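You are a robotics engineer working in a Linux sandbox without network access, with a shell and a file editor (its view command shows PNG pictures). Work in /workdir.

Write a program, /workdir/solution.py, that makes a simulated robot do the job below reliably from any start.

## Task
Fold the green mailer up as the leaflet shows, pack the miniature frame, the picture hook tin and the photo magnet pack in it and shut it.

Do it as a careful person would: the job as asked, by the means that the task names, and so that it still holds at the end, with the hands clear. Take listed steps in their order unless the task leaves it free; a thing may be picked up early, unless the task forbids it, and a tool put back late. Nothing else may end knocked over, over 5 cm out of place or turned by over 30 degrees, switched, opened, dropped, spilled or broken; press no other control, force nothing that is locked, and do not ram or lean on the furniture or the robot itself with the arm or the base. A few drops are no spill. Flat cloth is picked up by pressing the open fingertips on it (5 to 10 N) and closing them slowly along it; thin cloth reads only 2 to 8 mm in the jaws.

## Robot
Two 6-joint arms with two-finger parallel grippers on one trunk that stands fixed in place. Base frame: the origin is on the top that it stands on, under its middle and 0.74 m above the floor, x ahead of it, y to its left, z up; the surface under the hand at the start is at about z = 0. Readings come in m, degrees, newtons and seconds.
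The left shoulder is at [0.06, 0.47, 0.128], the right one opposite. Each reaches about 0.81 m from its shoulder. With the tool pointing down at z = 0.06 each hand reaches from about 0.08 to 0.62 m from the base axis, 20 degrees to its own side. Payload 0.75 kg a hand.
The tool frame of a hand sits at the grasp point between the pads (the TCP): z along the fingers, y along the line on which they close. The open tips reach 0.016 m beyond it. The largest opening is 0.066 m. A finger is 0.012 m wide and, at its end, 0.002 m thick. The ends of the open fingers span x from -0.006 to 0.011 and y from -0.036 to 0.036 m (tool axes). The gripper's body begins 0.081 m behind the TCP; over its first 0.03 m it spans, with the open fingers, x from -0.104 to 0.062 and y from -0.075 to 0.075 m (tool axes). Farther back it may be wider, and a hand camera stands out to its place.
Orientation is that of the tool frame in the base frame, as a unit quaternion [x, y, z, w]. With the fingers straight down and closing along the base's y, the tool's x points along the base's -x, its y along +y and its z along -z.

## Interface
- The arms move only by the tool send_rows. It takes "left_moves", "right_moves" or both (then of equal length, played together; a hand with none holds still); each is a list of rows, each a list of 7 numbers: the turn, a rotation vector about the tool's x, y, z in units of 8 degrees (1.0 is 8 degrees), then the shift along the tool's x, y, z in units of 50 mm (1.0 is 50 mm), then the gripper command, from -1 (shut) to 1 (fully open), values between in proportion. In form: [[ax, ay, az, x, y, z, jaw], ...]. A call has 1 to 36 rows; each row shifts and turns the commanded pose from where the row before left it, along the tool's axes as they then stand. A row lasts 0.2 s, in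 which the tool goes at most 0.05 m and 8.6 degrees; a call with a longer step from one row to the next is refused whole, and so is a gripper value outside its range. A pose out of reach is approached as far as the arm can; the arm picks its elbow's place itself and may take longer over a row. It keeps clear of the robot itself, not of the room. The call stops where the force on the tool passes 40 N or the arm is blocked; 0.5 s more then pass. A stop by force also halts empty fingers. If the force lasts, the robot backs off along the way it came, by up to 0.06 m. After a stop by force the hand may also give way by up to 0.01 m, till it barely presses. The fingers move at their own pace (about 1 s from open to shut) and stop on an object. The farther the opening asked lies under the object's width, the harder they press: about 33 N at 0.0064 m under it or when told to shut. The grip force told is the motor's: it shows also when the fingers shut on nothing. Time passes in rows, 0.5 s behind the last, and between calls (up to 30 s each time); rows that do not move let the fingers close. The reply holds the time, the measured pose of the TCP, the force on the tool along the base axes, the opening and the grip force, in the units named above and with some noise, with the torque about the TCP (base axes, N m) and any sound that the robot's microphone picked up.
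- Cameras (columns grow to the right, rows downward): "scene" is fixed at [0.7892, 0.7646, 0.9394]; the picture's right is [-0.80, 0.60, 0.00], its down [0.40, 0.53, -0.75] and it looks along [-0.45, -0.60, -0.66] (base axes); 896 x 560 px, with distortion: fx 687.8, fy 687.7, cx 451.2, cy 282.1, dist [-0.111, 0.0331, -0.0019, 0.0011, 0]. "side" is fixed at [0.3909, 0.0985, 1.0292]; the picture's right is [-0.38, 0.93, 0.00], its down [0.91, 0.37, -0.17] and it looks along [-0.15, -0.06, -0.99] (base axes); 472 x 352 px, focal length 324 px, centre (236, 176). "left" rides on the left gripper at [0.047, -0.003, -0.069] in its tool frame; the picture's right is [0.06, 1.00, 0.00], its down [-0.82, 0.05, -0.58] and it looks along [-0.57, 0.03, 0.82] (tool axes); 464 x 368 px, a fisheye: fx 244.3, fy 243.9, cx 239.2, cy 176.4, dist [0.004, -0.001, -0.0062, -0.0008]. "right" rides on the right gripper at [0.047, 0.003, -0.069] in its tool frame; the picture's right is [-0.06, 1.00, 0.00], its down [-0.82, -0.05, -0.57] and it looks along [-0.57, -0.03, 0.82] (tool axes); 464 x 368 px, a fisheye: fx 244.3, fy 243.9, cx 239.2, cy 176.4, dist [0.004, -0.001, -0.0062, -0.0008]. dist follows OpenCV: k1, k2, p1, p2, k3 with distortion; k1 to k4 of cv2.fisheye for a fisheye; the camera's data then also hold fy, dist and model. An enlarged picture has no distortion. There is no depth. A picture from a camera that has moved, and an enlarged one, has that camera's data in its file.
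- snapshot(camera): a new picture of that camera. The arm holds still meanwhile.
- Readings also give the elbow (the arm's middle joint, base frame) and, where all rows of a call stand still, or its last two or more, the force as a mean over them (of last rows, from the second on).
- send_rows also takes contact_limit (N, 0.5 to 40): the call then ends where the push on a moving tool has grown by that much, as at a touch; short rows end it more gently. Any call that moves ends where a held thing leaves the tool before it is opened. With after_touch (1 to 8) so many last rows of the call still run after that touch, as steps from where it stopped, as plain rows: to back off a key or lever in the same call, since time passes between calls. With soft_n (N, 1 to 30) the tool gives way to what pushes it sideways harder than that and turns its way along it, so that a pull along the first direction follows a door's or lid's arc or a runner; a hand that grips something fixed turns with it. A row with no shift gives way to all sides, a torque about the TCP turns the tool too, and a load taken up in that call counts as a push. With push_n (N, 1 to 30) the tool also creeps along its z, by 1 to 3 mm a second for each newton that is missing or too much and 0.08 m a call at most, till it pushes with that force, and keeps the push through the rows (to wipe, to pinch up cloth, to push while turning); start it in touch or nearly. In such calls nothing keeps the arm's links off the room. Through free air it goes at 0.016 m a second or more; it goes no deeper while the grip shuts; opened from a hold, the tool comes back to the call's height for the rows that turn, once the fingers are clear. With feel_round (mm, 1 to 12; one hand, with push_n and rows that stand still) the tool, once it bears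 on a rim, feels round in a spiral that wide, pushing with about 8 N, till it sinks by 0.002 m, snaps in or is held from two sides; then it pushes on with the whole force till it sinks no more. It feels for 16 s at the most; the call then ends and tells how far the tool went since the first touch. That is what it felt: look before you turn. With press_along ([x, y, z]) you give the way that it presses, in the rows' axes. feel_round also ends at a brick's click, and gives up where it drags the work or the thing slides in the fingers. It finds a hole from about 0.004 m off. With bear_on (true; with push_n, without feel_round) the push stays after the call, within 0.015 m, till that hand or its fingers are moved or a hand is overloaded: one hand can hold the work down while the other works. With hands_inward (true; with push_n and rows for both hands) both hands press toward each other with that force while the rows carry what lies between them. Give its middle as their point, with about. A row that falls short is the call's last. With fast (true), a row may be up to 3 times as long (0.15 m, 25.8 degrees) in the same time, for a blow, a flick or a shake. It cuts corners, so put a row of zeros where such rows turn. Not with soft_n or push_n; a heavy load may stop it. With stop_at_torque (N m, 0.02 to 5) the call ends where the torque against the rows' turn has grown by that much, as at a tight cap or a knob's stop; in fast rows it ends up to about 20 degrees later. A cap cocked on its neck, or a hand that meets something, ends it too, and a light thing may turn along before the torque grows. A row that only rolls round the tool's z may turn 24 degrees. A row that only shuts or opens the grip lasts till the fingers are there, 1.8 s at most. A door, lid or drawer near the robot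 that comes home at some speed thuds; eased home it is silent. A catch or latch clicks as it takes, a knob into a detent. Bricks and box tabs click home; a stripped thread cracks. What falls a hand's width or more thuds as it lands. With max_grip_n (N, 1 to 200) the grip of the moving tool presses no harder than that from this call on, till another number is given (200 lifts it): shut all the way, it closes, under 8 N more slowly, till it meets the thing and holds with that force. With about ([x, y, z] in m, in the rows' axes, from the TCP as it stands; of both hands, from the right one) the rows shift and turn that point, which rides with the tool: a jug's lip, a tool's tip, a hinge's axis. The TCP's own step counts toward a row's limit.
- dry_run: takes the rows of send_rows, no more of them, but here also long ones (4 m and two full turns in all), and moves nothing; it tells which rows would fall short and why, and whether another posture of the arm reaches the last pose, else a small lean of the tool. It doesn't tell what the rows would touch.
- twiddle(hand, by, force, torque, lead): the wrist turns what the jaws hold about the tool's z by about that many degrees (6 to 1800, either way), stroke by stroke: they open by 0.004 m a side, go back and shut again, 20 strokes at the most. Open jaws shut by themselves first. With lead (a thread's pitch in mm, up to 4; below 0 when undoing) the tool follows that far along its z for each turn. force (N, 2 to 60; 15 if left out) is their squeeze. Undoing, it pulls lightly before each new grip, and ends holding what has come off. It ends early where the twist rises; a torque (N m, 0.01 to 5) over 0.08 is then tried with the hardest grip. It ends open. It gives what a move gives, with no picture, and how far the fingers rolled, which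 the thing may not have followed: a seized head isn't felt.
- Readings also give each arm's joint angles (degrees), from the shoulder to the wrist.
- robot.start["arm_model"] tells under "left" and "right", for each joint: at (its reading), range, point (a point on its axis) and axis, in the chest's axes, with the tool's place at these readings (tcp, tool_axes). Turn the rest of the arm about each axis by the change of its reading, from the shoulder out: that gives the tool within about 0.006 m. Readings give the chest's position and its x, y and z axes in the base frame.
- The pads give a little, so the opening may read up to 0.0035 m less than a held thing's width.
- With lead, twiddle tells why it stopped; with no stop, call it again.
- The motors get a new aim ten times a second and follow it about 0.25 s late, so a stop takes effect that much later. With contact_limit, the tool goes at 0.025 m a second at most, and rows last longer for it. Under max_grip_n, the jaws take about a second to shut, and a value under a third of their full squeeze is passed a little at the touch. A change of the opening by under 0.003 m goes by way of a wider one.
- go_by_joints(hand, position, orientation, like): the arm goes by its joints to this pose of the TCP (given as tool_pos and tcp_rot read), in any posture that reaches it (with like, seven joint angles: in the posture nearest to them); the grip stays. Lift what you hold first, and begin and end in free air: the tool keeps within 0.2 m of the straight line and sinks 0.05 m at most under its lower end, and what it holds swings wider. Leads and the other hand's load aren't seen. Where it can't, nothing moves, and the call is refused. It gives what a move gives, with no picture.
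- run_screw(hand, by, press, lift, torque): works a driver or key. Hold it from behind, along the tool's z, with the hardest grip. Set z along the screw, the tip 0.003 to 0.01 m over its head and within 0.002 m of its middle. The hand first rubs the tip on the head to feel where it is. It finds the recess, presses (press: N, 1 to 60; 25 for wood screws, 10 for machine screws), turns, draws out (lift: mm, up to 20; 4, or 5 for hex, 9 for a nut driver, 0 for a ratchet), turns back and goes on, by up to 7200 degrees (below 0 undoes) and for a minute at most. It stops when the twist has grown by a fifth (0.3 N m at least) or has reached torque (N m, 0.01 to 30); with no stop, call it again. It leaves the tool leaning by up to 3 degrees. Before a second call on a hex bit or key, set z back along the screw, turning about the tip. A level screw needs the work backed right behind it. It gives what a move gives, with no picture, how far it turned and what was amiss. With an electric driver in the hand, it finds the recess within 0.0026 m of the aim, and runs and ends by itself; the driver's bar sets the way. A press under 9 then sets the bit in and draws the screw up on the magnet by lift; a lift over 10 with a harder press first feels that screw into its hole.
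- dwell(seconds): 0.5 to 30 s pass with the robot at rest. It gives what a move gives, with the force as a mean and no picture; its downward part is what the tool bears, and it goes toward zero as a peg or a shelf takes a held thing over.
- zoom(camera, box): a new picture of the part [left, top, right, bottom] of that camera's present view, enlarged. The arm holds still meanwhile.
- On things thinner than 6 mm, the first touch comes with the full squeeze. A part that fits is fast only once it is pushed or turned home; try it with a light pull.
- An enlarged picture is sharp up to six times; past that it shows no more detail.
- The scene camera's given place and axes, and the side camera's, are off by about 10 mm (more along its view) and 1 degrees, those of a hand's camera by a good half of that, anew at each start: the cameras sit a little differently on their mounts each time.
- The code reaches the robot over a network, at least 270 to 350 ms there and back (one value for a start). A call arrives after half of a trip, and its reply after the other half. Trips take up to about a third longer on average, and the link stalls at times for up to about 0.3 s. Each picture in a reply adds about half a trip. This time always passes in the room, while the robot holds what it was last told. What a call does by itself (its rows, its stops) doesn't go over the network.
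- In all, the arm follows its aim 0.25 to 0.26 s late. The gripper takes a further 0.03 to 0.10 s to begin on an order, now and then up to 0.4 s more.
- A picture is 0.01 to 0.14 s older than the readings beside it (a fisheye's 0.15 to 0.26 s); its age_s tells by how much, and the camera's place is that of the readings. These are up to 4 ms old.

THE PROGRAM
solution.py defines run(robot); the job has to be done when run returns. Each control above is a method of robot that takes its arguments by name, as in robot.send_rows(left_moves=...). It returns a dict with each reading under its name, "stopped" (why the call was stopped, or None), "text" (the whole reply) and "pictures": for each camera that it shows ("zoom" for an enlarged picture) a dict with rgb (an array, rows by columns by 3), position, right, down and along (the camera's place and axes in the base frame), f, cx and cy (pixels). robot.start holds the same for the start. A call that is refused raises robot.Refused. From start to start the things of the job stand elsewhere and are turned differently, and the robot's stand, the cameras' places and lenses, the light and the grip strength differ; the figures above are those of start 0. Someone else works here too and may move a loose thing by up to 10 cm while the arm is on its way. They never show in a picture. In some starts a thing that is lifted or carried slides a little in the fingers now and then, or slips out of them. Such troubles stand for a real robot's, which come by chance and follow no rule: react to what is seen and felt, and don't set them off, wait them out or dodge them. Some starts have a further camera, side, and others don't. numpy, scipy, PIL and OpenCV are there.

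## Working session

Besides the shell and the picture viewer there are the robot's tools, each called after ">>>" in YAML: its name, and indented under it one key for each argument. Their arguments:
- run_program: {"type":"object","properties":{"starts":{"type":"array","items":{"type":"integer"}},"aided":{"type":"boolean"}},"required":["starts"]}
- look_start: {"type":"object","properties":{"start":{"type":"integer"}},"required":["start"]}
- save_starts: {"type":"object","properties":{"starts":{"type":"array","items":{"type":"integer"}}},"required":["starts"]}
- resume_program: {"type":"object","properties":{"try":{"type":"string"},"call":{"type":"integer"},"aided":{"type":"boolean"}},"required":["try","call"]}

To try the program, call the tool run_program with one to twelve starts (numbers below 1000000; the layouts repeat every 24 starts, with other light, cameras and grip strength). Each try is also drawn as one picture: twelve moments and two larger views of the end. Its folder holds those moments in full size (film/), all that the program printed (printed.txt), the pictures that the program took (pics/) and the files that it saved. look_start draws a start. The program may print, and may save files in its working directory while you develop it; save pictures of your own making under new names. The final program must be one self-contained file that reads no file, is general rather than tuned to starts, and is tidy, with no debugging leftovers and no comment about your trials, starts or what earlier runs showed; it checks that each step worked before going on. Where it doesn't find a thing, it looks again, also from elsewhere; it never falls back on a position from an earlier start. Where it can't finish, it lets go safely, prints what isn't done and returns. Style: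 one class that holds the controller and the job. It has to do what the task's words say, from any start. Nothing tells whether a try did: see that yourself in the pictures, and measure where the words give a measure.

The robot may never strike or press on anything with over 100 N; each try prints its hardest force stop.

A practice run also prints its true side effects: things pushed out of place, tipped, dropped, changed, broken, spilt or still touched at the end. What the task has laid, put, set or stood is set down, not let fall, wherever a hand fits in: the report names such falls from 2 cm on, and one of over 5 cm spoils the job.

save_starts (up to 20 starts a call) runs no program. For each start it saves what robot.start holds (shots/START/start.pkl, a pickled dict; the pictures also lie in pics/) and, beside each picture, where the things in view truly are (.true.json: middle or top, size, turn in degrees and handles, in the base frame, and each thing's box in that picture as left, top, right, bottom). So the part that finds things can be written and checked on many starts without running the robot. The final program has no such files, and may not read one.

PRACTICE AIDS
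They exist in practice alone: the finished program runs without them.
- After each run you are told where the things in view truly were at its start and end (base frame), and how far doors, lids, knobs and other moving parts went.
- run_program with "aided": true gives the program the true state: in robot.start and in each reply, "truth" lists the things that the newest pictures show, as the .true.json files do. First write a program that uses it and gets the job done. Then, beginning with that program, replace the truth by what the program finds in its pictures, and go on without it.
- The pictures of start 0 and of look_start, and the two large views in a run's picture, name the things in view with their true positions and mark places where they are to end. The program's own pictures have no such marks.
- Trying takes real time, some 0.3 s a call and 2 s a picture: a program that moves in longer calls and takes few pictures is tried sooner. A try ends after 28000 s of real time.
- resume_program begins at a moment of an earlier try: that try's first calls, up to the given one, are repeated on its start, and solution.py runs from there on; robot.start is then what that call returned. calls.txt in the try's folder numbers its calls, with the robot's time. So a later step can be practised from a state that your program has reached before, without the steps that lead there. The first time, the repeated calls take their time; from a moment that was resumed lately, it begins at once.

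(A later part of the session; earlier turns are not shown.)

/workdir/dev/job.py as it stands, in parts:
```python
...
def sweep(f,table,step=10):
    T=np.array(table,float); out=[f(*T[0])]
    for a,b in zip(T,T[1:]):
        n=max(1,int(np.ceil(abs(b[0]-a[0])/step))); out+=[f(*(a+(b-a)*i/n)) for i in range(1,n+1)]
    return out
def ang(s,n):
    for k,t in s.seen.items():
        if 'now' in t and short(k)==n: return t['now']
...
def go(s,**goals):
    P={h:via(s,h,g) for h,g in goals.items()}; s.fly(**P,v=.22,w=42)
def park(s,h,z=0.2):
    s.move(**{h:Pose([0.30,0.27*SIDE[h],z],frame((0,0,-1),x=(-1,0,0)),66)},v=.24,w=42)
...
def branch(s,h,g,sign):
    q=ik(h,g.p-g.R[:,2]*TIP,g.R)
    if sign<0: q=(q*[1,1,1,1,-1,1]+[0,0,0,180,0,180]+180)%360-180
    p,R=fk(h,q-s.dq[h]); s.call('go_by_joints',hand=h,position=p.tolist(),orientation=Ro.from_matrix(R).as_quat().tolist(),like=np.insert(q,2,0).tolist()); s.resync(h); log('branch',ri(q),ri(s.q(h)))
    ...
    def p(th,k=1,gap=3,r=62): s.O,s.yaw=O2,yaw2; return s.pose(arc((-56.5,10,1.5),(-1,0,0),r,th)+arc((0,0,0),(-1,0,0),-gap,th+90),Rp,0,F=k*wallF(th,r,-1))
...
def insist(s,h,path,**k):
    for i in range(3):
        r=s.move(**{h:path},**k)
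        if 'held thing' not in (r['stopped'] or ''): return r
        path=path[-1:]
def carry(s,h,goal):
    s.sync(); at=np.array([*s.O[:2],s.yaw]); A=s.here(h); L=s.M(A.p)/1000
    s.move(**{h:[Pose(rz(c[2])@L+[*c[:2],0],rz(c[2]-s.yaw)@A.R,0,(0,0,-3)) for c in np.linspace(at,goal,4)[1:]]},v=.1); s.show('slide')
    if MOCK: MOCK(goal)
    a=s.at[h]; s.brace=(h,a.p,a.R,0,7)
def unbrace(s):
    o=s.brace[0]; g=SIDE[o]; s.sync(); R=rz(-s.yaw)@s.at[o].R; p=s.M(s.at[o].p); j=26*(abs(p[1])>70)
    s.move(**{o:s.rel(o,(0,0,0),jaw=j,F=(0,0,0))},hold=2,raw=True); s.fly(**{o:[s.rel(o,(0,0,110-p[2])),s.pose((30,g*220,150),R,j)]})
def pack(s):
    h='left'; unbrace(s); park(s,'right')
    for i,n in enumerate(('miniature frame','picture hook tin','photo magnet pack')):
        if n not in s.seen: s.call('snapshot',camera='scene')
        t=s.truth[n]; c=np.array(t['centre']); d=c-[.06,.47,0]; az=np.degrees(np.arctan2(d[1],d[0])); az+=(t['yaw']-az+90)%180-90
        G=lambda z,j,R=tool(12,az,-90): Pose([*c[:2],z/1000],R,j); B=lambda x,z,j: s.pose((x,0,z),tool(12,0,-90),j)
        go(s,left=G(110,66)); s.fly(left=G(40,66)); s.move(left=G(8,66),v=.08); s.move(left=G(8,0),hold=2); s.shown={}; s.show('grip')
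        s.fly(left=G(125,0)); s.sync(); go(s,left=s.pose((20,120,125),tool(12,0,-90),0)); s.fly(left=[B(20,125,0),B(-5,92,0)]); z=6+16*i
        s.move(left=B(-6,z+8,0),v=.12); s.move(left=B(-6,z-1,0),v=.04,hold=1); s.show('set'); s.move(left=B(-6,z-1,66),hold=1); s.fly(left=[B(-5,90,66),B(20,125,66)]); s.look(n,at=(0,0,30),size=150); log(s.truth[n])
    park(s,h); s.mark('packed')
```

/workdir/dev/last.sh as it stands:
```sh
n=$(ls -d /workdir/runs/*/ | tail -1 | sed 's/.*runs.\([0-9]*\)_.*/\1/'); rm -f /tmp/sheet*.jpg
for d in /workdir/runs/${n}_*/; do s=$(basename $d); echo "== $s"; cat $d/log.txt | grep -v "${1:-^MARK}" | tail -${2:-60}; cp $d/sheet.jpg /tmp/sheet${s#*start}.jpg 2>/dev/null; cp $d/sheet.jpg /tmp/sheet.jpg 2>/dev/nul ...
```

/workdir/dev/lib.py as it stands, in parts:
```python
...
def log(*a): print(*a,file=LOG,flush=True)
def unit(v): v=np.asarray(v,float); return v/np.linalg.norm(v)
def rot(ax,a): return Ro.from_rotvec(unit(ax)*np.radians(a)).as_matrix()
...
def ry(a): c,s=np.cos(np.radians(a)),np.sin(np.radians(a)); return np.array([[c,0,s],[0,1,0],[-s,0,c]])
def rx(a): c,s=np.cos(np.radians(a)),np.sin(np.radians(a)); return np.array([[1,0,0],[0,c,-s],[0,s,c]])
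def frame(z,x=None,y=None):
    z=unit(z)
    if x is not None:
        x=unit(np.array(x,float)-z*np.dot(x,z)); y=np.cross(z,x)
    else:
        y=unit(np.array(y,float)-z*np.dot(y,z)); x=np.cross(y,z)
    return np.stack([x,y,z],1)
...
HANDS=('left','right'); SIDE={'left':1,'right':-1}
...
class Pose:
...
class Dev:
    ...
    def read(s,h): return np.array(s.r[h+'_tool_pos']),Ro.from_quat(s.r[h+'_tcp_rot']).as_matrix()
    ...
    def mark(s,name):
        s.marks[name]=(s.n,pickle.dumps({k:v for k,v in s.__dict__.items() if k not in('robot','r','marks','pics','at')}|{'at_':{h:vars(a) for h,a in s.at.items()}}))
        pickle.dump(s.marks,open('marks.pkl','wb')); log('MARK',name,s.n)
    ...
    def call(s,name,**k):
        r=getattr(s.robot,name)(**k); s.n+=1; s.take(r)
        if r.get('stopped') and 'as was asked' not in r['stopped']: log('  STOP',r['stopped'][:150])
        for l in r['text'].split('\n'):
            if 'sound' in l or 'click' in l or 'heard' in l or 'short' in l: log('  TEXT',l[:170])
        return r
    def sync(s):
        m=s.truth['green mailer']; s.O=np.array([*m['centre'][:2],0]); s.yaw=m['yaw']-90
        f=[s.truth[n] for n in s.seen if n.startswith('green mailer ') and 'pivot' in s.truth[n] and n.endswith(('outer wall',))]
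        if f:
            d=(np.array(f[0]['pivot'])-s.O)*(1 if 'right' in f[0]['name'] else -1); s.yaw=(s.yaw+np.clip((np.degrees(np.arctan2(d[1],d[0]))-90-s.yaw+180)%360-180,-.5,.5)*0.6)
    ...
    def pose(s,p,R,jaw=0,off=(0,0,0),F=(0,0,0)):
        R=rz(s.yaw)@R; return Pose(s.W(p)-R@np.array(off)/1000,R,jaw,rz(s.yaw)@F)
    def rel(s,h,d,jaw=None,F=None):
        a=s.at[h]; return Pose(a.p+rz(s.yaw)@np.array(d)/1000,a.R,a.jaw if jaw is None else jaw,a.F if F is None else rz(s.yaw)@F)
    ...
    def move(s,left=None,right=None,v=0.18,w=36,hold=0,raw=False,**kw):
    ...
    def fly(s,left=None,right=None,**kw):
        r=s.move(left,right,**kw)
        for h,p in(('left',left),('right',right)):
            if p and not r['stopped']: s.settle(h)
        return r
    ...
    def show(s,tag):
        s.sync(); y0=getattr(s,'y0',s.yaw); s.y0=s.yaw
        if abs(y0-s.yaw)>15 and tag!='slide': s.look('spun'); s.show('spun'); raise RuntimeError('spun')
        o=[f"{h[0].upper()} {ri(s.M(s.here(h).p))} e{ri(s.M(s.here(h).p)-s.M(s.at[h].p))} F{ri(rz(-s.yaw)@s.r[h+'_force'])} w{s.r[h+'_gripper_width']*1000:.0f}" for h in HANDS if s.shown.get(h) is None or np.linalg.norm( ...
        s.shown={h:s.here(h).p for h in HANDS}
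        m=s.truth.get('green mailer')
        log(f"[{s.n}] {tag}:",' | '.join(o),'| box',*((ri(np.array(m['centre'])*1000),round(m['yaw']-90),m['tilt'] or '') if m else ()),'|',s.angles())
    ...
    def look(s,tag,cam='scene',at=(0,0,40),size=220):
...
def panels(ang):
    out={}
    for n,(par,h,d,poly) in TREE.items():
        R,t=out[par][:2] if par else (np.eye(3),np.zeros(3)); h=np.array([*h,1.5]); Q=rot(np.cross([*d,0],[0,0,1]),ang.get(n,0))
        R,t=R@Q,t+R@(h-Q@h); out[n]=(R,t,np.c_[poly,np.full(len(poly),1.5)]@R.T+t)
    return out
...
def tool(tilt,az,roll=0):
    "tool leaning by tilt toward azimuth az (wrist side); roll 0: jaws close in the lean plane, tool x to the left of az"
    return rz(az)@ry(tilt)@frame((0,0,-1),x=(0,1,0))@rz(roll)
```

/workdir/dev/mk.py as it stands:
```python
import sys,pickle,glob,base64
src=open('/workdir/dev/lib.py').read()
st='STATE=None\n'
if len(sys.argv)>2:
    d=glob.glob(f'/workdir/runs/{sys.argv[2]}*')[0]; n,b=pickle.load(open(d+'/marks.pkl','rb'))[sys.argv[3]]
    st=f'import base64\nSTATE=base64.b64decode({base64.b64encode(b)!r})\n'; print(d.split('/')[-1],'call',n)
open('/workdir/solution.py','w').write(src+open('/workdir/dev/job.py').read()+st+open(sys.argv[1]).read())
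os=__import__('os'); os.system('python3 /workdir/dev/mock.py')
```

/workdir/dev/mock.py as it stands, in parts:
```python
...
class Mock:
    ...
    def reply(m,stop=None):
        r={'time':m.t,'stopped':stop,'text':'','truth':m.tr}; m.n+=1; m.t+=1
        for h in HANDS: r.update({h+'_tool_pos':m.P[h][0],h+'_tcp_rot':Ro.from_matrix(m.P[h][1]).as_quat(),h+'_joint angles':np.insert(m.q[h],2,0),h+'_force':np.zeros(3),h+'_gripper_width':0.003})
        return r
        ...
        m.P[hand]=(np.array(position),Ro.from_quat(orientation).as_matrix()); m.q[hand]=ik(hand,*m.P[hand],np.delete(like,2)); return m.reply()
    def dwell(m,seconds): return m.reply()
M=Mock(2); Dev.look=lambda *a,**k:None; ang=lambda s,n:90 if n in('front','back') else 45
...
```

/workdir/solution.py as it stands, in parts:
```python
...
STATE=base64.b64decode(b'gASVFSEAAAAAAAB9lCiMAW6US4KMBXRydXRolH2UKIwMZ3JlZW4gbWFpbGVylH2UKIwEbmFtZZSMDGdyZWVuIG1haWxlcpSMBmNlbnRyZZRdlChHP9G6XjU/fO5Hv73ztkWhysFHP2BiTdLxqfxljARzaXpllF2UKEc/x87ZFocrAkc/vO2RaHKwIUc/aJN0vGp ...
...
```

```bash
cd /workdir; bash dev/last.sh '^branch' 70 | tail -n +9
```

```text
[147] 210: L [12,78,44] e[-2,-1,1] F[-4,8,0] w66 | box [276,-116,2] -1  | back=91 front=90 bear-=-24 fear-=-38 bear+=91 fear+=91 inner+=23 outer+=89 top+=98
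[148] down: L [12,81,17] e[-2,-1,-2] F[-3,4,2] w30 | box [276,-116,2] -1  | back=91 front=90 bear-=-24 fear-=-38 bear+=90 fear+=90 inner+=64 outer+=89 top+=98
[150] shut: L [13,89,17] e[-1,-1,0] F[-3,8,0] w8 | R [9,-33,3] e[3,-8,-5] F[1,2,18] w0 | box [276,-116,2] -1  | back=91 front=90 bear-=-24 fear-=-38 bear+=90 fear+=90 inner+=109 outer+=90 top+=71
  TEXT heard: click, click
[151] press: L [13,89,12] e[-1,-1,1] F[3,-7,19] w9 | R [9,-33,3] e[3,-8,-5] F[1,1,17] w0 | box [276,-116,2] -1  | back=91 front=90 bear-=-24 fear-=-38 bear+=90 fear+=90 inner+=99 outer+=90 top+=81
[153] clicked: L [11,89,8] e[-3,-1,-4] F[0,2,4] w8 | R [9,-33,3] e[3,-8,-5] F[1,1,17] w0 | box [276,-116,2] -1  | back=91 front=90 bear-=-24 fear-=-38 bear+=90 fear+=90 inner+=99 outer+=90 top+=82
MARK side+ 153
[156] slide: L [11,92,7] e[-3,-1,-1] F[5,-9,-2] w8 | R [34,-335,151] e[1,2,1] F[2,1,-3] w0 | box [275,1,2] -1  | back=91 front=90 fear-=-38 bear+=90 fear+=90 inner+=99 outer+=90 top+=82
MARK carried 156
[159] unbent: R [24,-129,31] e[3,-3,1] F[7,3,-6] w40 | box [274,3,2] -2  | front=90 bear-=-24 fear-=22 bear+=90 fear+=90 inner+=99 outer+=90 top+=82
[162] swept fear-: R [54,-65,43] e[-1,-1,-1] F[-5,-6,3] w66 | box [275,3,2] -1  | back=91 front=90 fear-=134 bear+=90 fear+=90 inner+=99 outer+=90 top+=82
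[163] squeezed: R [54,-62,43] e[-3,0,-1] F[7,6,-7] w6 | box [273,3,2] -2  | back=91 front=90 fear-=172 bear+=90 fear+=90 inner+=99 outer+=90 top+=82
[164] rest: R [52,-179,60] e[-1,0,0] F[5,2,-5] w66 | box [270,3,2] -3  | back=91 front=90 fear-=94 bear+=90 fear+=90 inner+=99 outer+=90 top+=82
[166] unbent: L [11,91,7] e[-4,1,-1] F[2,-5,0] w8 | R [-33,-124,24] e[-5,1,-6] F[-4,-2,5] w40 | box [275,4,2] -1  | front=90 bear-=9 fear-=94 bear+=90 fear+=90 inner+=99 outer+=90 top+=82
[169] swept bear-: L [10,91,7] e[-2,4,-1] F[-1,2,-1] w8 | R [-63,-68,44] e[-3,-2,0] F[-2,-4,5] w66 | box [278,7,2] -1  | back=91 front=90 bear-=138 fear-=94 bear+=90 fear+=90 inner+=98 outer+=90 top+=82
[170] squeezed: R [-53,-64,45] e[-1,-1,1] F[-3,-4,2] w6 | box [277,7,2] -1  | back=91 front=90 bear-=172 fear-=93 bear+=90 fear+=90 inner+=98 outer+=90 top+=82
[171] rest: R [-51,-176,61] e[0,2,1] F[4,4,-7] w66 | box [278,6,2] 0  | front=90 bear-=94 bear+=90 fear+=90 inner+=98 outer+=90 top+=82
[173] ears: R [-4,-229,172] e[-4,1,2] F[1,1,-5] w66 | box [278,6,2] 0  | back=91 front=90 fear-=93 bear+=90 fear+=90 inner+=98 outer+=90 top+=82
MARK ears- 174
[177] tipped: R [17,-226,25] e[2,-1,0] F[0,1,3] w66 | box [278,8,12] -1 7 | back=91 front=90 bear+=90 fear+=90 inner+=99 outer+=90 top+=82
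[179] under: L [10,91,11] e[-3,4,2] F[-3,7,1] w8 | R [13,-199,57] e[0,0,-8] F[1,0,-8] w66 | box [278,7,3] 0 1 | back=91 front=90 fear-=93 inner-=6 outer-=14 top-=7 bear+=90 fear+=90 inner+=98 outer+=90 top+=82
[182] raised: R [13,-59,127] e[-1,0,0] F[-5,-8,-2] w66 | box [278,7,3] 0 1 | front=90 inner-=5 outer-=90 top-=7 bear+=90 fear+=90 inner+=98 outer+=90 top+=82
[184] rest: R [13,-250,125] e[-1,4,0] F[7,4,-1] w66 | box [278,7,3] 0 1 | back=91 front=90 inner-=1 top-=1 bear+=90 fear+=90 inner+=98 outer+=90 top+=82
[185] 135: R [16,-94,104] e[2,-4,0] F[-4,-7,0] w66 | box [278,7,3] 0 1 | bear-=93 fear-=93 inner-=14 outer-=90 top-=22 bear+=90 fear+=90 inner+=98 outer+=90 top+=82
[187] 180: R [16,-76,69] e[2,-3,1] F[-4,-5,0] w66 | box [278,7,3] 0 1 | bear-=93 fear-=93 inner-=12 outer-=87 top-=75 bear+=90 fear+=90 inner+=98 outer+=90 top+=82
[188] 210: R [16,-81,46] e[2,-2,3] F[-4,-5,2] w66 | box [278,7,3] 0 1 | front=90 bear-=93 fear-=93 inner-=33 outer-=86 top-=85 bear+=90 fear+=90 inner+=98 outer+=90 top+=82
[189] down: R [15,-84,17] e[0,-3,-1] F[-3,-6,1] w30 | box [277,6,3] 0 1 | front=90 bear-=90 fear-=90 inner-=64 outer-=89 top-=98 bear+=90 fear+=90 inner+=98 outer+=90 top+=82
  STOP stopped in row 1 (right hand): the held thing left the tool; the commanded pose is now the measured one
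[191] shut: L [11,91,7] e[-2,4,-2] F[-7,10,7] w8 | R [16,-91,19] e[0,0,2] F[-6,-11,8] w8 | box [277,7,2] -1  | front=90 bear-=90 fear-=90 inner-=110 outer-=90 top-=70 bear+=90 fear+=90 inner+=98 outer+=90 top+=82
  TEXT heard: click, click
[192] press: L [11,92,7] e[-2,4,-2] F[-5,9,5] w8 | R [16,-90,13] e[2,-1,2] F[2,1,20] w9 | box [277,6,2] -1  | front=90 bear-=90 fear-=90 inner-=99 outer-=90 top-=82 bear+=90 fear+=90 inner+=98 outer+=90 top+=82
[194] clicked: L [10,92,7] e[-4,0,-1] F[-3,4,6] w8 | R [12,-91,5] e[-5,-5,-9] F[-4,-6,0] w8 | box [275,2,2] -1  | front=90 bear-=90 fear-=90 inner-=99 outer-=90 top-=82 bear+=90 fear+=90 inner+=98 outer+=90 top+=82
MARK side- 194
[197] slide: L [40,223,149] e[-1,0,-1] F[6,-5,0] w26 | R [12,-92,4] e[2,-2,-1] F[5,9,0] w8 | box [264,-1,2] -1  | back=91 front=90 bear-=90 fear-=90 inner-=98 outer-=90 top-=82 top+=82
[204] grip: L [39,470,7] e[1,1,-1] F[3,1,6] w53 | R [41,-266,203] e[0,2,3] F[1,1,-3] w66 | box [264,-1,2] -1  | back=91 front=90 bear-=90 fear-=90 inner-=98 outer-=90 top-=82
[209] set: L [-5,1,8] e[1,1,3] F[2,-2,11] w53 | box [264,-1,2] -1  | back=91 front=90 bear-=90 fear-=90 inner-=98 outer-=90 bear+=90 fear+=90 inner+=97 outer+=90 top+=82
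{'name': 'miniature frame', 'centre': [0.256, 0.003, 0.011], 'size': [0.072, 0.054, 0.016], 'yaw': 179.0, 'tilt': 0, 'foot_top_z': [0.003, 0.019]}
[216] grip: L [43,385,8] e[1,3,0] F[0,1,9] w51 | R [43,-268,206] e[0,2,6] F[1,1,0] w66 | box [263,1,2] -1  | bear-=90 fear-=90 inner-=98 outer-=90 top-=82 fear+=90 outer+=90
  TEXT heard: thud
  STOP stopped in row 1 (left hand): the held thing left the tool; the commanded pose is now the measured one
[221] set: L [-4,0,21] e[2,0,0] F[-1,2,3] w0 | box [263,1,2] -1  | back=91 front=90 bear-=90 fear-=90 inner-=98 outer-=90 bear+=90 fear+=90 inner+=97 outer+=90 top+=82
{'name': 'picture hook tin', 'centre': [0.313, 0.424, 0.013], 'size': [0.052, 0.052, 0.016], 'yaw': 176.0, 'tilt': 0, 'foot_top_z': [0.005, 0.021]}
  STOP stopped in row 2 (left hand): the force on the tool passed its limit at 47 N (the readings are from after the stop); the commanded pose is now the mea
  STOP stopped in row 3 (left hand): the force on the tool passed its limit at 52 N (the readings are from after the stop); the commanded pose is now the mea
[228] grip: L [47,296,36] e[0,0,0] F[0,0,1] w0 | R [43,-268,206] e[0,0,0] F[1,1,1] w66 | box [263,1,2] -1  | fear-=90 outer-=90 top-=82 bear+=90 fear+=90 inner+=97 outer+=90 top+=82
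[233] set: L [-5,2,36] e[1,2,-1] F[1,-2,3] w0 | box [263,1,2] -1  | back=91 front=90 inner-=98 outer-=90 top-=82 bear+=90 fear+=90 inner+=97 outer+=90 top+=82
{'name': 'photo magnet pack', 'centre': [0.314, 0.296, 0.013], 'size': [0.074, 0.05, 0.016], 'yaw': -179.0, 'tilt': 0, 'foot_top_z': [0.005, 0.021]}
MARK packed 237
```

View /tmp/sheet.jpg

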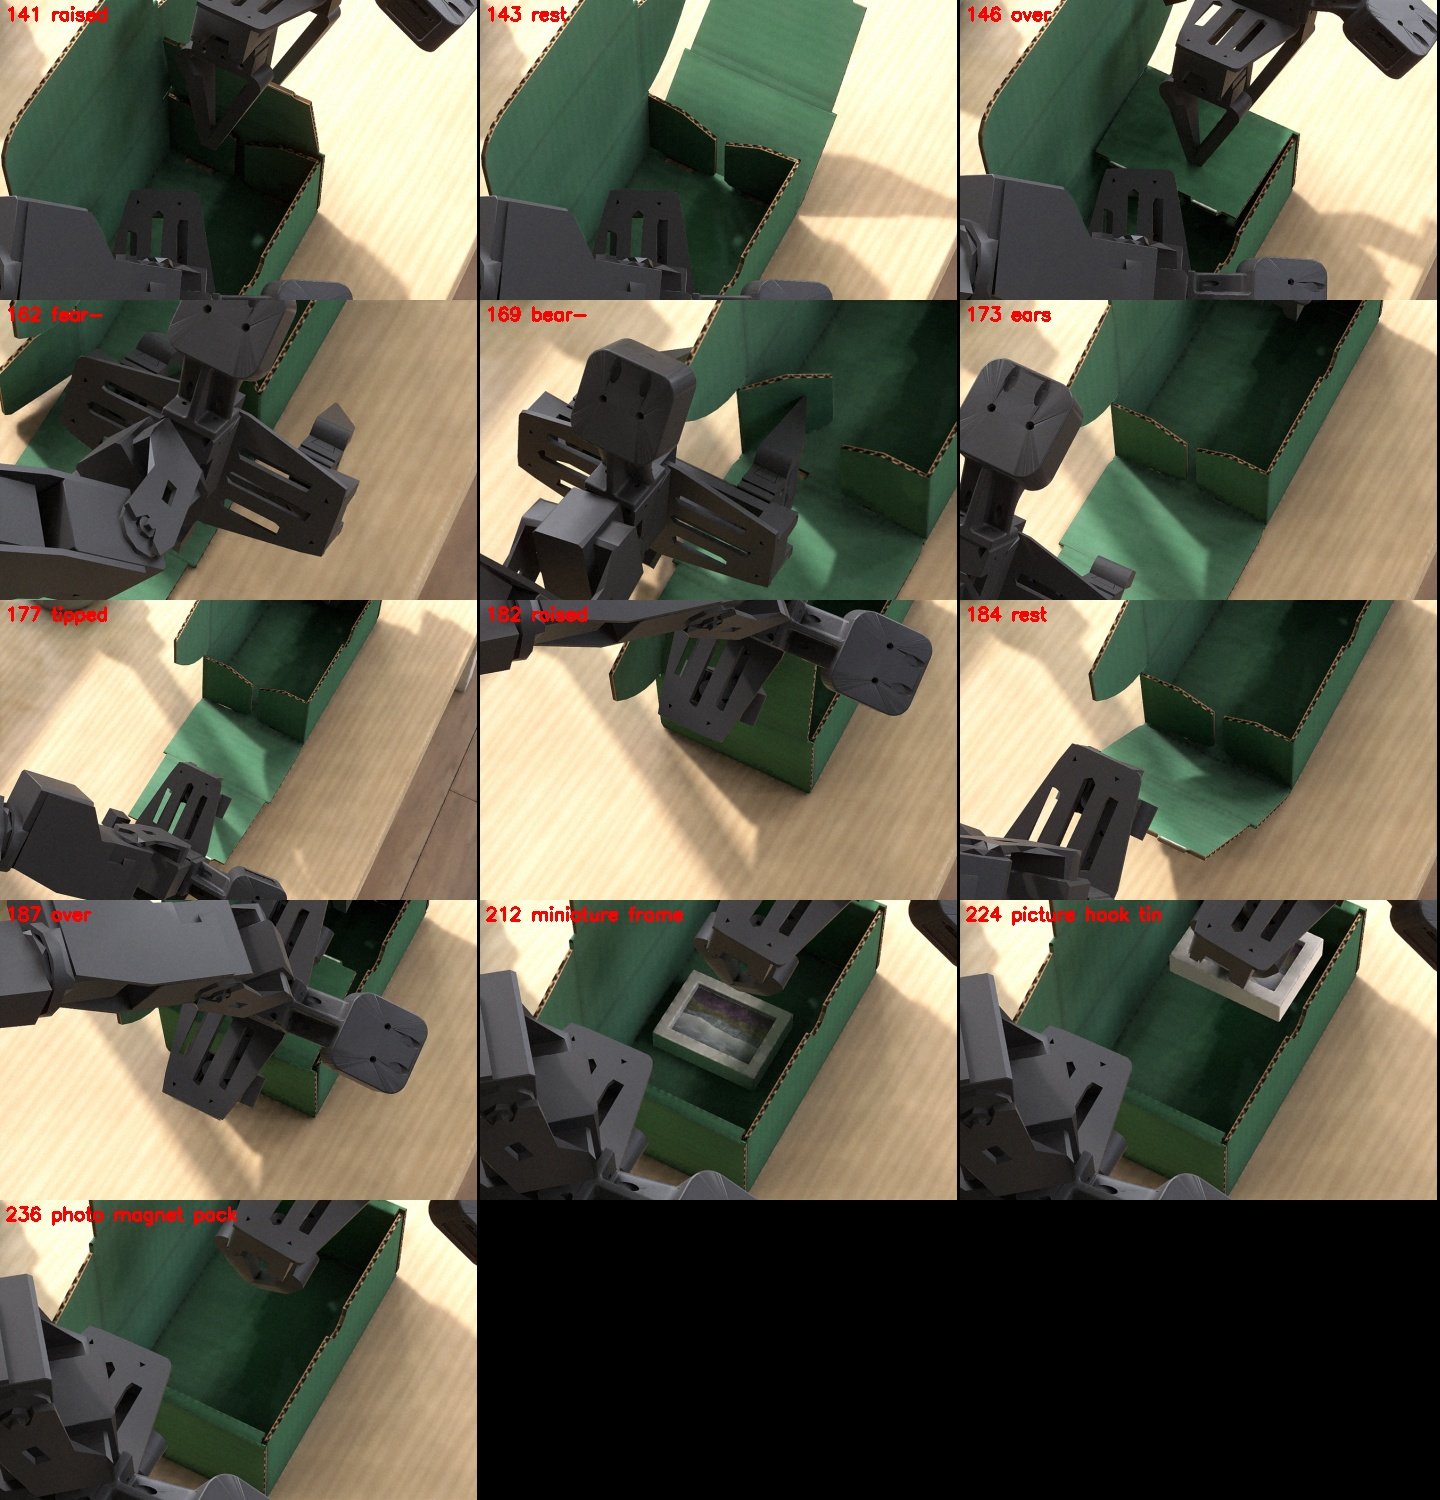

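```bash
cd /workdir; tail -45 runs/066_start2/calls.txt | tr '\n' ';'; cat runs/066_start2/printed.txt | head; ls runs/066_start2 runs/066_start2/film
```

```text
193 368.3 s send_rows;194 369.7 s send_rows;195 371.1 s send_rows;196 373.4 s send_rows;197 374.8 s send_rows;198 376.2 s send_rows;199 378.4 s send_rows;200 379.7 s send_rows;201 381.7 s send_rows;202 382.9 s send_rows;203 384.1 s send_rows;204 385.8 s send_rows;205 387.4 s send_rows;206 390.0 s send_rows;207 392.1 s send_rows;208 393.7 s send_rows;209 395.1 s send_rows;210 396.5 s send_rows;211 398.4 s send_rows;212 398.7 s zoom;213 401.5 s send_rows;214 402.7 s send_rows;215 403.9 s send_rows;216 405.6 s send_rows;217 407.4 s send_rows;218 408.4 s send_rows;219 411.8 s send_rows;220 413.4 s send_rows;221 414.8 s send_rows;222 420.8 s send_rows;223 422.6 s send_rows;224 423.0 s zoom;225 425.8 s send_rows;226 427.0 s send_rows;227 428.4 s send_rows;228 429.6 s send_rows;229 431.0 s send_rows;230 432.8 s send_rows;231 434.9 s send_rows;232 436.1 s send_rows;233 437.5 s send_rows;234 439.5 s send_rows;235 441.1 s send_rows;236 441.5 s zoom;237 443.7 s send_rows;runs/066_start2:
calls.txt
film
film.png
log.txt
marks.pkl
pics
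printed.txt
sheet.jpg
solution.py

runs/066_start2/film:
00_242s.png
01_256s.png
02_271s.png
03_286s.png
04_303s.png
05_319s.png
06_354s.png
07_373s.png
08_394s.png
09_415s.png
10_438s.png
11_444s.png
```

```bash
cd /workdir
python3 - <<'E'
s=open('dev/job.py').read()
a=s.index("def pack")
s=s[:a]+'''def pack(s):
    h='left'; unbrace(s); park(s,'right')
    for i,n in enumerate(('miniature frame','picture hook tin','photo magnet pack')):
      for k in range(3):
        s.call('snapshot',camera='scene')
        t=s.truth[n]; c=np.array(t['centre']); d=c-[.06,.47,0]; az=np.degrees(np.arctan2(d[1],d[0])); az+=(t['yaw']-az+90)%180-90
        G=lambda z,j,R=tool(12,az,-90): Pose([*c[:2],z/1000],R,j); B=lambda x,z,j: s.pose((x,0,z),tool(12,0,-90),j); held=lambda: s.r['left_gripper_width']>.04
        go(s,left=G(110,66)); s.fly(left=G(40,66)); s.move(left=G(7,66),v=.08); s.move(left=G(7,0),hold=2); s.shown={}; s.show('grip')
        s.fly(left=G(105,0)); s.sync()
        if held(): go(s,left=s.pose((20,140,105),tool(12,0,-90),0))
        if held(): s.fly(left=[B(15,100,0),B(-6,85,0)])
        if not held(): s.move(left=s.rel(h,(0,0,0),jaw=66)); continue
        z=5+16*i
        s.move(left=B(-7,z+8,0),v=.12); s.move(left=B(-7,z-1,0),v=.04,hold=1); s.show('set'); s.move(left=B(-7,z-1,66),hold=1); s.fly(left=[B(-5,90,66),B(20,125,66),s.pose((30,150,130),tool(12,0,-90),66)]); s.look(n,at=(0,0,30),size=150); log(s.truth[n]); break
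    s.mark('packed')
def clamp(s,h):
    g=SIDE[h]; s.sync(); P=lambda z,j,f=0: s.pose((56.5,45*g,z),tool(0,0,90*g-90)@np.eye(3),j,F=(0,0,-f))
    go(s,**{h:P(125,24)}); s.fly(**{h:P(90,24)}); s.move(**{h:P(38,24)},v=.1); insist(s,h,[P(38,0)],hold=3,raw=True); s.move(**{h:P(38,0,6)},raw=True)
    a=s.at[h]; s.brace=(h,a.p,a.R,0,6); s.shown={}; s.show('clamp')
def tuck(s):
    clamp(s,'right'); s.sync(); O,yaw=s.O,s.yaw
    def P(th,lead=0,jaw=0,y=58,psi=0):
        s.O,s.yaw=O,yaw; R,o,_=panels({'back':90,'lid':psi,'tuck':th})['tuck']
        return s.pose(R@[-236-20,y,1.5]+o,ry(lead)@R@tool(90,90,180),jaw)
    go(s,left=s.pose((0,200,200),tool(30,90,0),40)); branch(s,'left',P(0,0,40,130),-1)
    s.fly(left=P(0,0,40,100)); s.move(left=P(0,0,40),v=.1); insist(s,'left',[P(0)],hold=3); s.show('pinch')
    s.move(left=sweep(P,[(0,0),(60,8)])); s.show('60'); s.move(left=sweep(P,[(60,8),(112,14)])); s.look('twist',at=(-40,40,160),size=160); s.show('112')
    s.move(left=sweep(P,[(112,14),(60,0)])); s.move(left=P(60,0,40),hold=1); s.fly(left=P(60,0,40,170)); s.show('rest'); s.mark('tuck')
def wing(s,g):
    h=HANDS[g<0]; s.sync(); lam=np.tan(np.radians((ang(s,'lid') or 0)+(ang(s,'back') or 90)-90)); name='wing'+'+-'[g<0]
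    def P(u,v,jaw=66,l=1,z=130):
        R=tool(73,90*g,90); return s.pose((-56.5+u+l*lam*(z-72),g*(82+v),z),R,jaw,(0,np.sign(R[0,1])*jaw/2,0))
    if g<0: go(s,**{h:s.pose((0,200*g,170),tool(30,90*g,90-90*g),66)}); branch(s,h,P(30,130),-1)
    else: go(s,**{h:P(30,130)})
    s.fly(**{h:[P(30,90),P(30,60)]})
    s.move(**{h:[P(30,35),P(60,40),P(72,42,52),P(76,42,44)]},v=.08); s.show('unbent')
    s.fly(**{h:[P(60,55),P(50,85),P(-20,85)]})
    s.move(**{h:[P(-20,42),P(5,42),P(22,38),P(36,28),P(43,13),P(44,-3),P(39,-18),P(32,-30)]},v=.08); s.look(name,at=(-30,80*g,120),size=150); s.show('swept '+name)
    s.move(**{h:[P(20,-30,40,.6),P(8,-30,16,.3),P(4,-30,4,0)]},v=.04,hold=2); s.show('squeezed')
    s.move(**{h:[P(23,-30,24,0),P(45,-30,50,0),P(45,-30,54,0),P(45,-3,54,0),P(45,55,54,0),P(45,110,66,0)]},v=.1); s.look(name,at=(-30,80*g,120),size=150); s.show('rest')
    branch(s,h,s.pose((30,230*g,170),tool(10,90*g,90-90*g),66),1); s.mark(name)
def ridge(s,psi,th,dt,dl=None,gap=0,side=20,Y=-15):
    e=lambda a:np.array([np.sin(np.radians(a)),0,np.cos(np.radians(a))]); c=np.array([-56.5,Y,72.3])+108.7*e(psi)
    f=c+dt*e(psi+th)-1.5*e(psi+th+90); co=np.cos(np.radians(th))
    dl=min(dl or 99,-dt*co+np.sqrt((dt*co)**2+63**2-dt**2)); b=c-dl*e(psi)-(1.5+gap)*e(psi+90); y=unit(f-b)
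    z=rot(y,side)@np.cross([0,1,0],y); return s.pose((f+b)/2,frame(z,y=-y),min(66,np.linalg.norm(f-b)))
def shut(s):
    h='right'; unbrace(s); s.look('open',at=(-20,0,120),size=220); s.show('open'); p0,t0=(ang(s,'lid') or 0),ang(s,'tuck') or 57; O,yaw=s.O,s.yaw
    def P(*a,**k): s.O,s.yaw=O,yaw; return ridge(s,*a,**k)
    g=P(p0,t0,48); go(s,right=Pose(g.p-g.R[:,2]*.06,g.R,66)); s.fly(right=Pose(g.p-g.R[:,2]*.02,g.R,66))
    for T in([(p0,t0),(25,70),(40,82)],[(40,82),(46,95)],[(46,95),(48,108),(50,116)],[(50,116),(57,116)],[(57,116),(62,112)]):
        s.move(right=[P(*(np.array(T[i])*(1-u)+u*np.array(T[i+1])),48,45) for i in range(len(T)-1) for u in(.5,1)],v=.05,w=20); s.look(str(T[-1]),at=(10,0,100),size=160); s.shown={}; s.show(str(T[-1]))
    s.mark('entered'); s.sync()
    def L(psi,x,t,f=0):
        R=ry(t)@rx(20)@tool(0,0,180); return s.pose(np.array([-56.5,-15,72.3])+ry(psi)@[-1.5,0,x],R,66,(0,33,0),(0,0,-f))
    s.move(right=[L(64,64,15),L(70,64,5),L(78,64,0)],v=.05,w=20); s.look('78',at=(10,0,80),size=160); s.show('78')
    s.move(right=[L(86,64,0),L(92,64,0,3)],v=.05,w=20,hold=2); s.look('92',at=(10,0,80),size=160); s.show('92')
    s.fly(right=[s.rel(h,(0,0,60),F=(0,0,0)),s.rel(h,(0,-150,90),F=(0,0,0))]); s.look('free',at=(10,0,80),size=160); s.show('free'); s.call('dwell',seconds=10); s.look('free',at=(10,0,80),size=160); s.show('free')
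'''
s=s.replace("j=26*(abs(p[1])>70)","j=26*(p[2]>20 or abs(p[1])>70)")
s=s.replace("s.pose((56.5,45*g,z),tool(0,0,90*g-90)@np.eye(3),j,F=(0,0,-f))","s.pose((56.5,45*g,z),tool(0,0,90-90*g),j,F=(0,0,-f))")
s=s.replace("s.pose((30,g*220,150),R,j)]})","s.pose((max(30,p[0]+20),g*220,150),R,j)]})")
open('dev/job.py','w').write(s)
E
cat > dev/e16.py <<'E'
def run(robot):
    s=Dev(robot,STATE); unbrace(s); carry(s,'right',(0.26,0,0)); pack(s); tuck(s); wing(s,1); unbrace(s); clamp(s,'left'); wing(s,-1); shut(s)
E
sed -i "s/else 45/else 0 if n=='lid' else 57/; s/_gripper_width':0.003/_gripper_width':0.05/" dev/mock.py; sed -i "s/    def dwell(m,seconds): return m.reply()/    def dwell(m,seconds): return m.reply()\n    def snapshot(m,camera): return m.reply()/" dev/mock.py
Q=1 python3 dev/mk.py dev/e16.py 066_start2 side- | tail -62
```

```text
42 {'l': '[49,15,87,6,89,48]', 'r': '[40,-9,102,0,86,40]'}
43 {'l': '[49,15,87,6,89,48]', 'r': '[59,30,64,1,86,-31]'}
43 right {'hands': 9} ['tuck:213', 'clamp:210', 'go:19', 'fly:-65'] [59,30,64,1,86,-31]
44 {'l': '[49,15,87,6,89,48]', 'r': '[59,30,71,0,79,-31]'}
44 right {'hands': 5} ['tuck:213', 'clamp:210', 'fly:-65'] [59,30,71,0,79,-31]
45 {'l': '[49,15,87,6,89,48]', 'r': '[59,33,76,0,71,-31]'}
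45 right {'hands': 9} ['tuck:213', 'clamp:210'] [59,33,76,0,71,-31]
46 {'l': '[49,15,87,6,89,48]', 'r': '[59,33,76,0,71,-31]'}
47 {'l': '[49,15,87,6,89,48]', 'r': '[59,33,76,0,71,-31]'}
48 {'l': '[40,-16,115,24,67,32]', 'r': '[59,33,76,0,71,-31]'}
50 {'l': '[47,-5,146,-52,-58,29]', 'r': '[59,33,76,0,71,-31]'}
51 {'l': '[54,0,140,-45,-55,26]', 'r': '[59,33,76,0,71,-31]'}
52 {'l': '[54,0,140,-45,-55,26]', 'r': '[59,33,76,0,71,-31]'}
53 {'l': '[50,3,138,-48,-58,95]', 'r': '[59,33,76,0,71,-31]'}
54 {'l': '[50,7,140,-46,-61,150]', 'r': '[59,33,76,0,71,-31]'}
55 {'l': '[51,2,138,-48,-58,86]', 'r': '[59,33,76,0,71,-31]'}
56 {'l': '[51,2,138,-48,-58,86]', 'r': '[59,33,76,0,71,-31]'}
57 {'l': '[27,-9,153,-70,-71,93]', 'r': '[59,33,76,0,71,-31]'}
58 {'l': '[20,-15,158,-86,-60,38]', 'r': '[59,33,76,0,71,-31]'}
58 left {'rmin': 160} ['wing:226', 'go:19', 'fly:-65'] [20,-15,158,-86,-60,38]
59 {'l': '[41,-8,150,-67,-49,35]', 'r': '[59,33,76,0,71,-31]'}
59 left {'rmin': 173} ['wing:227', 'fly:-65'] [41,-8,150,-67,-49,35]
60 {'l': '[35,1,140,-74,-52,38]', 'r': '[59,33,76,0,71,-31]'}
61 {'l': '[47,-20,162,-63,-45,35]', 'r': '[59,33,76,0,71,-31]'}
61 left {'rmin': 138} ['wing:229', 'fly:-65'] [47,-20,162,-63,-45,35]
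62 {'l': '[56,3,137,-52,-40,31]', 'r': '[59,33,76,0,71,-31]'}
62 left {'rmin': 158} ['wing:230'] [56,3,137,-52,-40,31]
63 {'l': '[55,4,136,-54,-40,31]', 'r': '[59,33,76,0,71,-31]'}
64 {'l': '[25,-11,154,-82,-58,38]', 'r': '[59,33,76,0,71,-31]'}
66 {'l': '[41,-8,107,6,77,40]', 'r': '[59,33,76,0,71,-31]'}
67 {'l': '[41,-8,107,6,77,40]', 'r': '[42,2,98,0,79,-48]'}
68 {'l': '[59,31,63,-2,89,-32]', 'r': '[42,2,98,0,79,-48]'}
69 {'l': '[59,31,69,-2,83,-31]', 'r': '[42,2,98,0,79,-48]'}
70 {'l': '[59,34,74,-2,75,-31]', 'r': '[42,2,98,0,79,-48]'}
71 {'l': '[59,34,74,-2,75,-31]', 'r': '[42,2,98,0,79,-48]'}
72 {'l': '[59,35,74,-2,75,-31]', 'r': '[42,2,98,0,79,-48]'}
73 {'l': '[59,35,74,-2,75,-31]', 'r': '[39,-17,122,27,57,29]'}
75 {'l': '[59,35,74,-2,75,-31]', 'r': '[41,-9,153,-65,-52,34]'}
75 right {'rmin': 160} ['wing:227', 'fly:-65'] [41,-9,153,-65,-52,34]
76 {'l': '[59,35,74,-2,75,-31]', 'r': '[35,-1,142,-72,-56,38]'}
77 {'l': '[59,35,74,-2,75,-31]', 'r': '[47,-22,164,-61,-49,35]'}
77 right {'rmin': 128} ['wing:229', 'fly:-65'] [47,-22,164,-61,-49,35]
78 {'l': '[59,35,74,-2,75,-31]', 'r': '[56,2,139,-50,-43,30]'}
78 right {'rmin': 148} ['wing:230'] [56,2,139,-50,-43,30]
79 {'l': '[59,35,74,-2,75,-31]', 'r': '[56,2,138,-52,-44,31]'}
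80 {'l': '[59,35,74,-2,75,-31]', 'r': '[25,-13,156,-80,-62,38]'}
80 right {'rmin': 172} ['wing:232'] [25,-13,156,-80,-62,38]
82 {'l': '[59,34,74,-2,75,-31]', 'r': '[41,-9,109,8,74,40]'}
83 {'l': '[42,4,96,-2,83,-48]', 'r': '[41,-9,109,8,74,40]'}
84 {'l': '[42,4,96,-2,83,-48]', 'r': '[96,3,103,-56,65,16]'}
84 right {'mast': 4} ['shut:242', 'go:19', 'fly:-65'] [96,3,103,-56,65,16]
85 {'l': '[42,4,96,-2,83,-48]', 'r': '[91,6,103,-58,60,18]'}
86 {'l': '[42,4,96,-2,83,-48]', 'r': '[60,17,84,11,60,-34]'}
87 {'l': '[42,4,96,-2,83,-48]', 'r': '[58,20,83,18,63,-38]'}
88 {'l': '[42,4,96,-2,83,-48]', 'r': '[53,26,77,30,73,-42]'}
89 {'l': '[42,4,96,-2,83,-48]', 'r': '[51,30,74,36,78,-43]'}
90 {'l': '[42,4,96,-2,83,-48]', 'r': '[49,33,72,38,80,-44]'}
91 {'l': '[42,4,96,-2,83,-48]', 'r': '[58,20,87,13,55,-38]'}
92 {'l': '[42,4,96,-2,83,-48]', 'r': '[58,23,88,13,53,-39]'}
93 {'l': '[42,4,96,-2,83,-48]', 'r': '[44,-5,106,17,64,-52]'}
mock ok 95 calls 187 s
066_start2 call 194
```

```bash
cd /workdir; python3 - <<'E'
s=open('dev/job.py').read()
s=s.replace("    s.mark('packed')","    s.fly(left=s.pose((30,230,170),tool(10,90,0),40)); s.mark('packed')")
s=s.replace("; y=unit(f-b)\n","; j=np.linalg.norm(f-b); y=e(max(80,np.degrees(np.arctan2(*(f-b)[[0,2]])))); b=f-j*y\n")
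open('dev/job.py','w').write(s)
E
cat > dev/e16.py <<'E'
def run(robot):
    s=Dev(robot,STATE); unbrace(s); pack(s); tuck(s); wing(s,1); unbrace(s); clamp(s,'left'); wing(s,-1); shut(s)
E
sed -i "s/^def pack(s):/def pack(s):\n    a=s.at['right']; s.brace=('right',a.p,a.R,0,3)/" dev/job.py
python3 dev/mk.py dev/e16.py 066_start2 side- | tail -62
```

```text
61 left {'rmin': 152} ['wing:230', 'fly:-65'] [39,-17,160,-71,-50,37]
62 left {'rmin': 171} ['wing:231'] [52,5,135,-59,-42,34]
75 right {'rmin': 168} ['wing:228', 'fly:-65'] [40,-8,151,-65,-52,34]
77 right {'rmin': 136} ['wing:230', 'fly:-65'] [46,-20,162,-60,-49,34]
78 right {'rmin': 157} ['wing:231'] [55,3,137,-51,-43,31]
80 right {'rmin': 180} ['wing:233'] [25,-11,155,-79,-61,38]
mock ok 95 calls 186 s
066_start2 call 194
```

>>> resume_program:
  try: "066_start2"
  call: 194
  aided: true

```text
start 2: the program ran to its end; ended at 575 s after 112 calls; force stops 1, the hardest at 49 N; side effects: none; picture: runs/067_start2/film.png
truly, at the start (base frame, m): green mailer middle [0.241, -0.077, 0.002], turned 94.0 degrees; miniature frame middle [0.311, 0.467, 0.013], turned -179.0 degrees; green mailer inside top [0.237, -0.077, 0.003], turned 94.0 degrees; picture hook tin middle [0.312, 0.382, 0.013], turned -179.0 degrees; photo magnet pack middle [0.313, 0.297, 0.013], turned -179.0 degrees; green mailer left inner wall middle [0.257, -0.282, 0.002], turned to 0.0 degrees (shut 90.0, open 0.0); gift tray middle [0.312, 0.382, 0.006], turned -179.0 degrees; green mailer left wall top middle [0.254, -0.244, 0.002], turned to 0.0 degrees (shut 90.0, open 0.0); green mailer left front ear middle [0.34, -0.185, 0.002], turned to -0.0 degrees (shut 90.0, open 0.0); green mailer left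 outer wall middle [0.251, -0.206, 0.002], turned to -0.0 degrees (shut 90.0, open 0.0); green mailer left back ear middle [0.159, -0.199, 0.002], turned to 0.0 degrees (shut 90.0, open 0.0)
truly, at the end (base frame, m): green mailer middle [0.252, 0.007, 0.002], turned 87.0 degrees; miniature frame middle [0.246, 0.006, 0.011], turned 176.0 degrees; green mailer inside top [0.248, 0.007, 0.003], turned 87.0 degrees; picture hook tin middle [0.244, 0.0, 0.026], turned 177.0 degrees; photo magnet pack middle [0.245, 0.007, 0.041], turned 175.0 degrees; green mailer left lid wing middle [0.251, -0.075, 0.088], turned to 91.1 degrees (shut 90.0, open 0.0); green mailer left wall top middle [0.247, -0.083, 0.073], turned to 81.7 degrees (shut 90.0, open 0.0); green mailer left front ear middle [0.278, -0.085, 0.036], turned to 89.5 degrees (shut 90.0, open 0.0); green mailer left outer wall middle [0.246, -0.086, 0.037], turned to 89.7 degrees (shut 90.0, open 0.0); green mailer left inner wall middle [0.247, -0.079, 0.039], turned to 97.6 degrees (shut 90.0, open 0.0); green mailer tuck flap middle [0.312, 0.003, 0.139], turned to 47.4 degrees (shut 90.0, open 0.0); green mailer right lid wing middle [0.26, 0.088, 0.088], turned to 90.6 degrees (shut 90.0, open 0.0); green mailer right wall top middle [0.257, 0.097, 0.073], turned to 82.6 degrees (shut 90.0, open 0.0); green mailer lid middle [0.239, 0.008, 0.108], turned to 48.7 degrees (shut 90.0, open 0.0); green mailer right front ear middle [0.288, 0.095, 0.036], turned to 89.5 degrees (shut 90.0, open 0.0); green mailer right outer wall middle [0.257, 0.1, 0.037], turned to 89.7 degrees (shut 90.0, open 0.0)
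truly, parts that move: green mailer left inner wall turns from 90 (shut) to 0 (open) degrees: 0 at the start, 0 to 109.8 on the way, 97.6 at the end; green mailer left wall top turns from 90 (shut) to 0 (open) degrees: 0 at the start, -0.3 to 98 on the way, 81.7 at the end; green mailer left front ear turns from 90 (shut) to 0 (open) degrees: -0 at the start, -37.8 to 172 on the way, 89.5 at the end; green mailer left outer wall turns from 90 (shut) to 0 (open) degrees: -0 at the start, -0 to 90.4 on the way, 89.7 at the end; green mailer left back ear turns from 90 (shut) to 0 (open) degrees: 0 at the start, -24.4 to 172 on the way, 89.5 at the end; green mailer front wall turns from 90 (shut) to 0 (open) degrees: 90.1 at the start, 89.8 to 90.3 on the way, 90.3 at the end; green mailer back wall turns from 90 (shut) to 0 (open) degrees: 91.6 at the start, 90 to 91.6 on the way, 91.1 at the end; green mailer right front ear turns from 90 (shut) to 0 (open) degrees: 91.5 at the start, 89.5 to 91.5 on the way, 89.5 at the end
```

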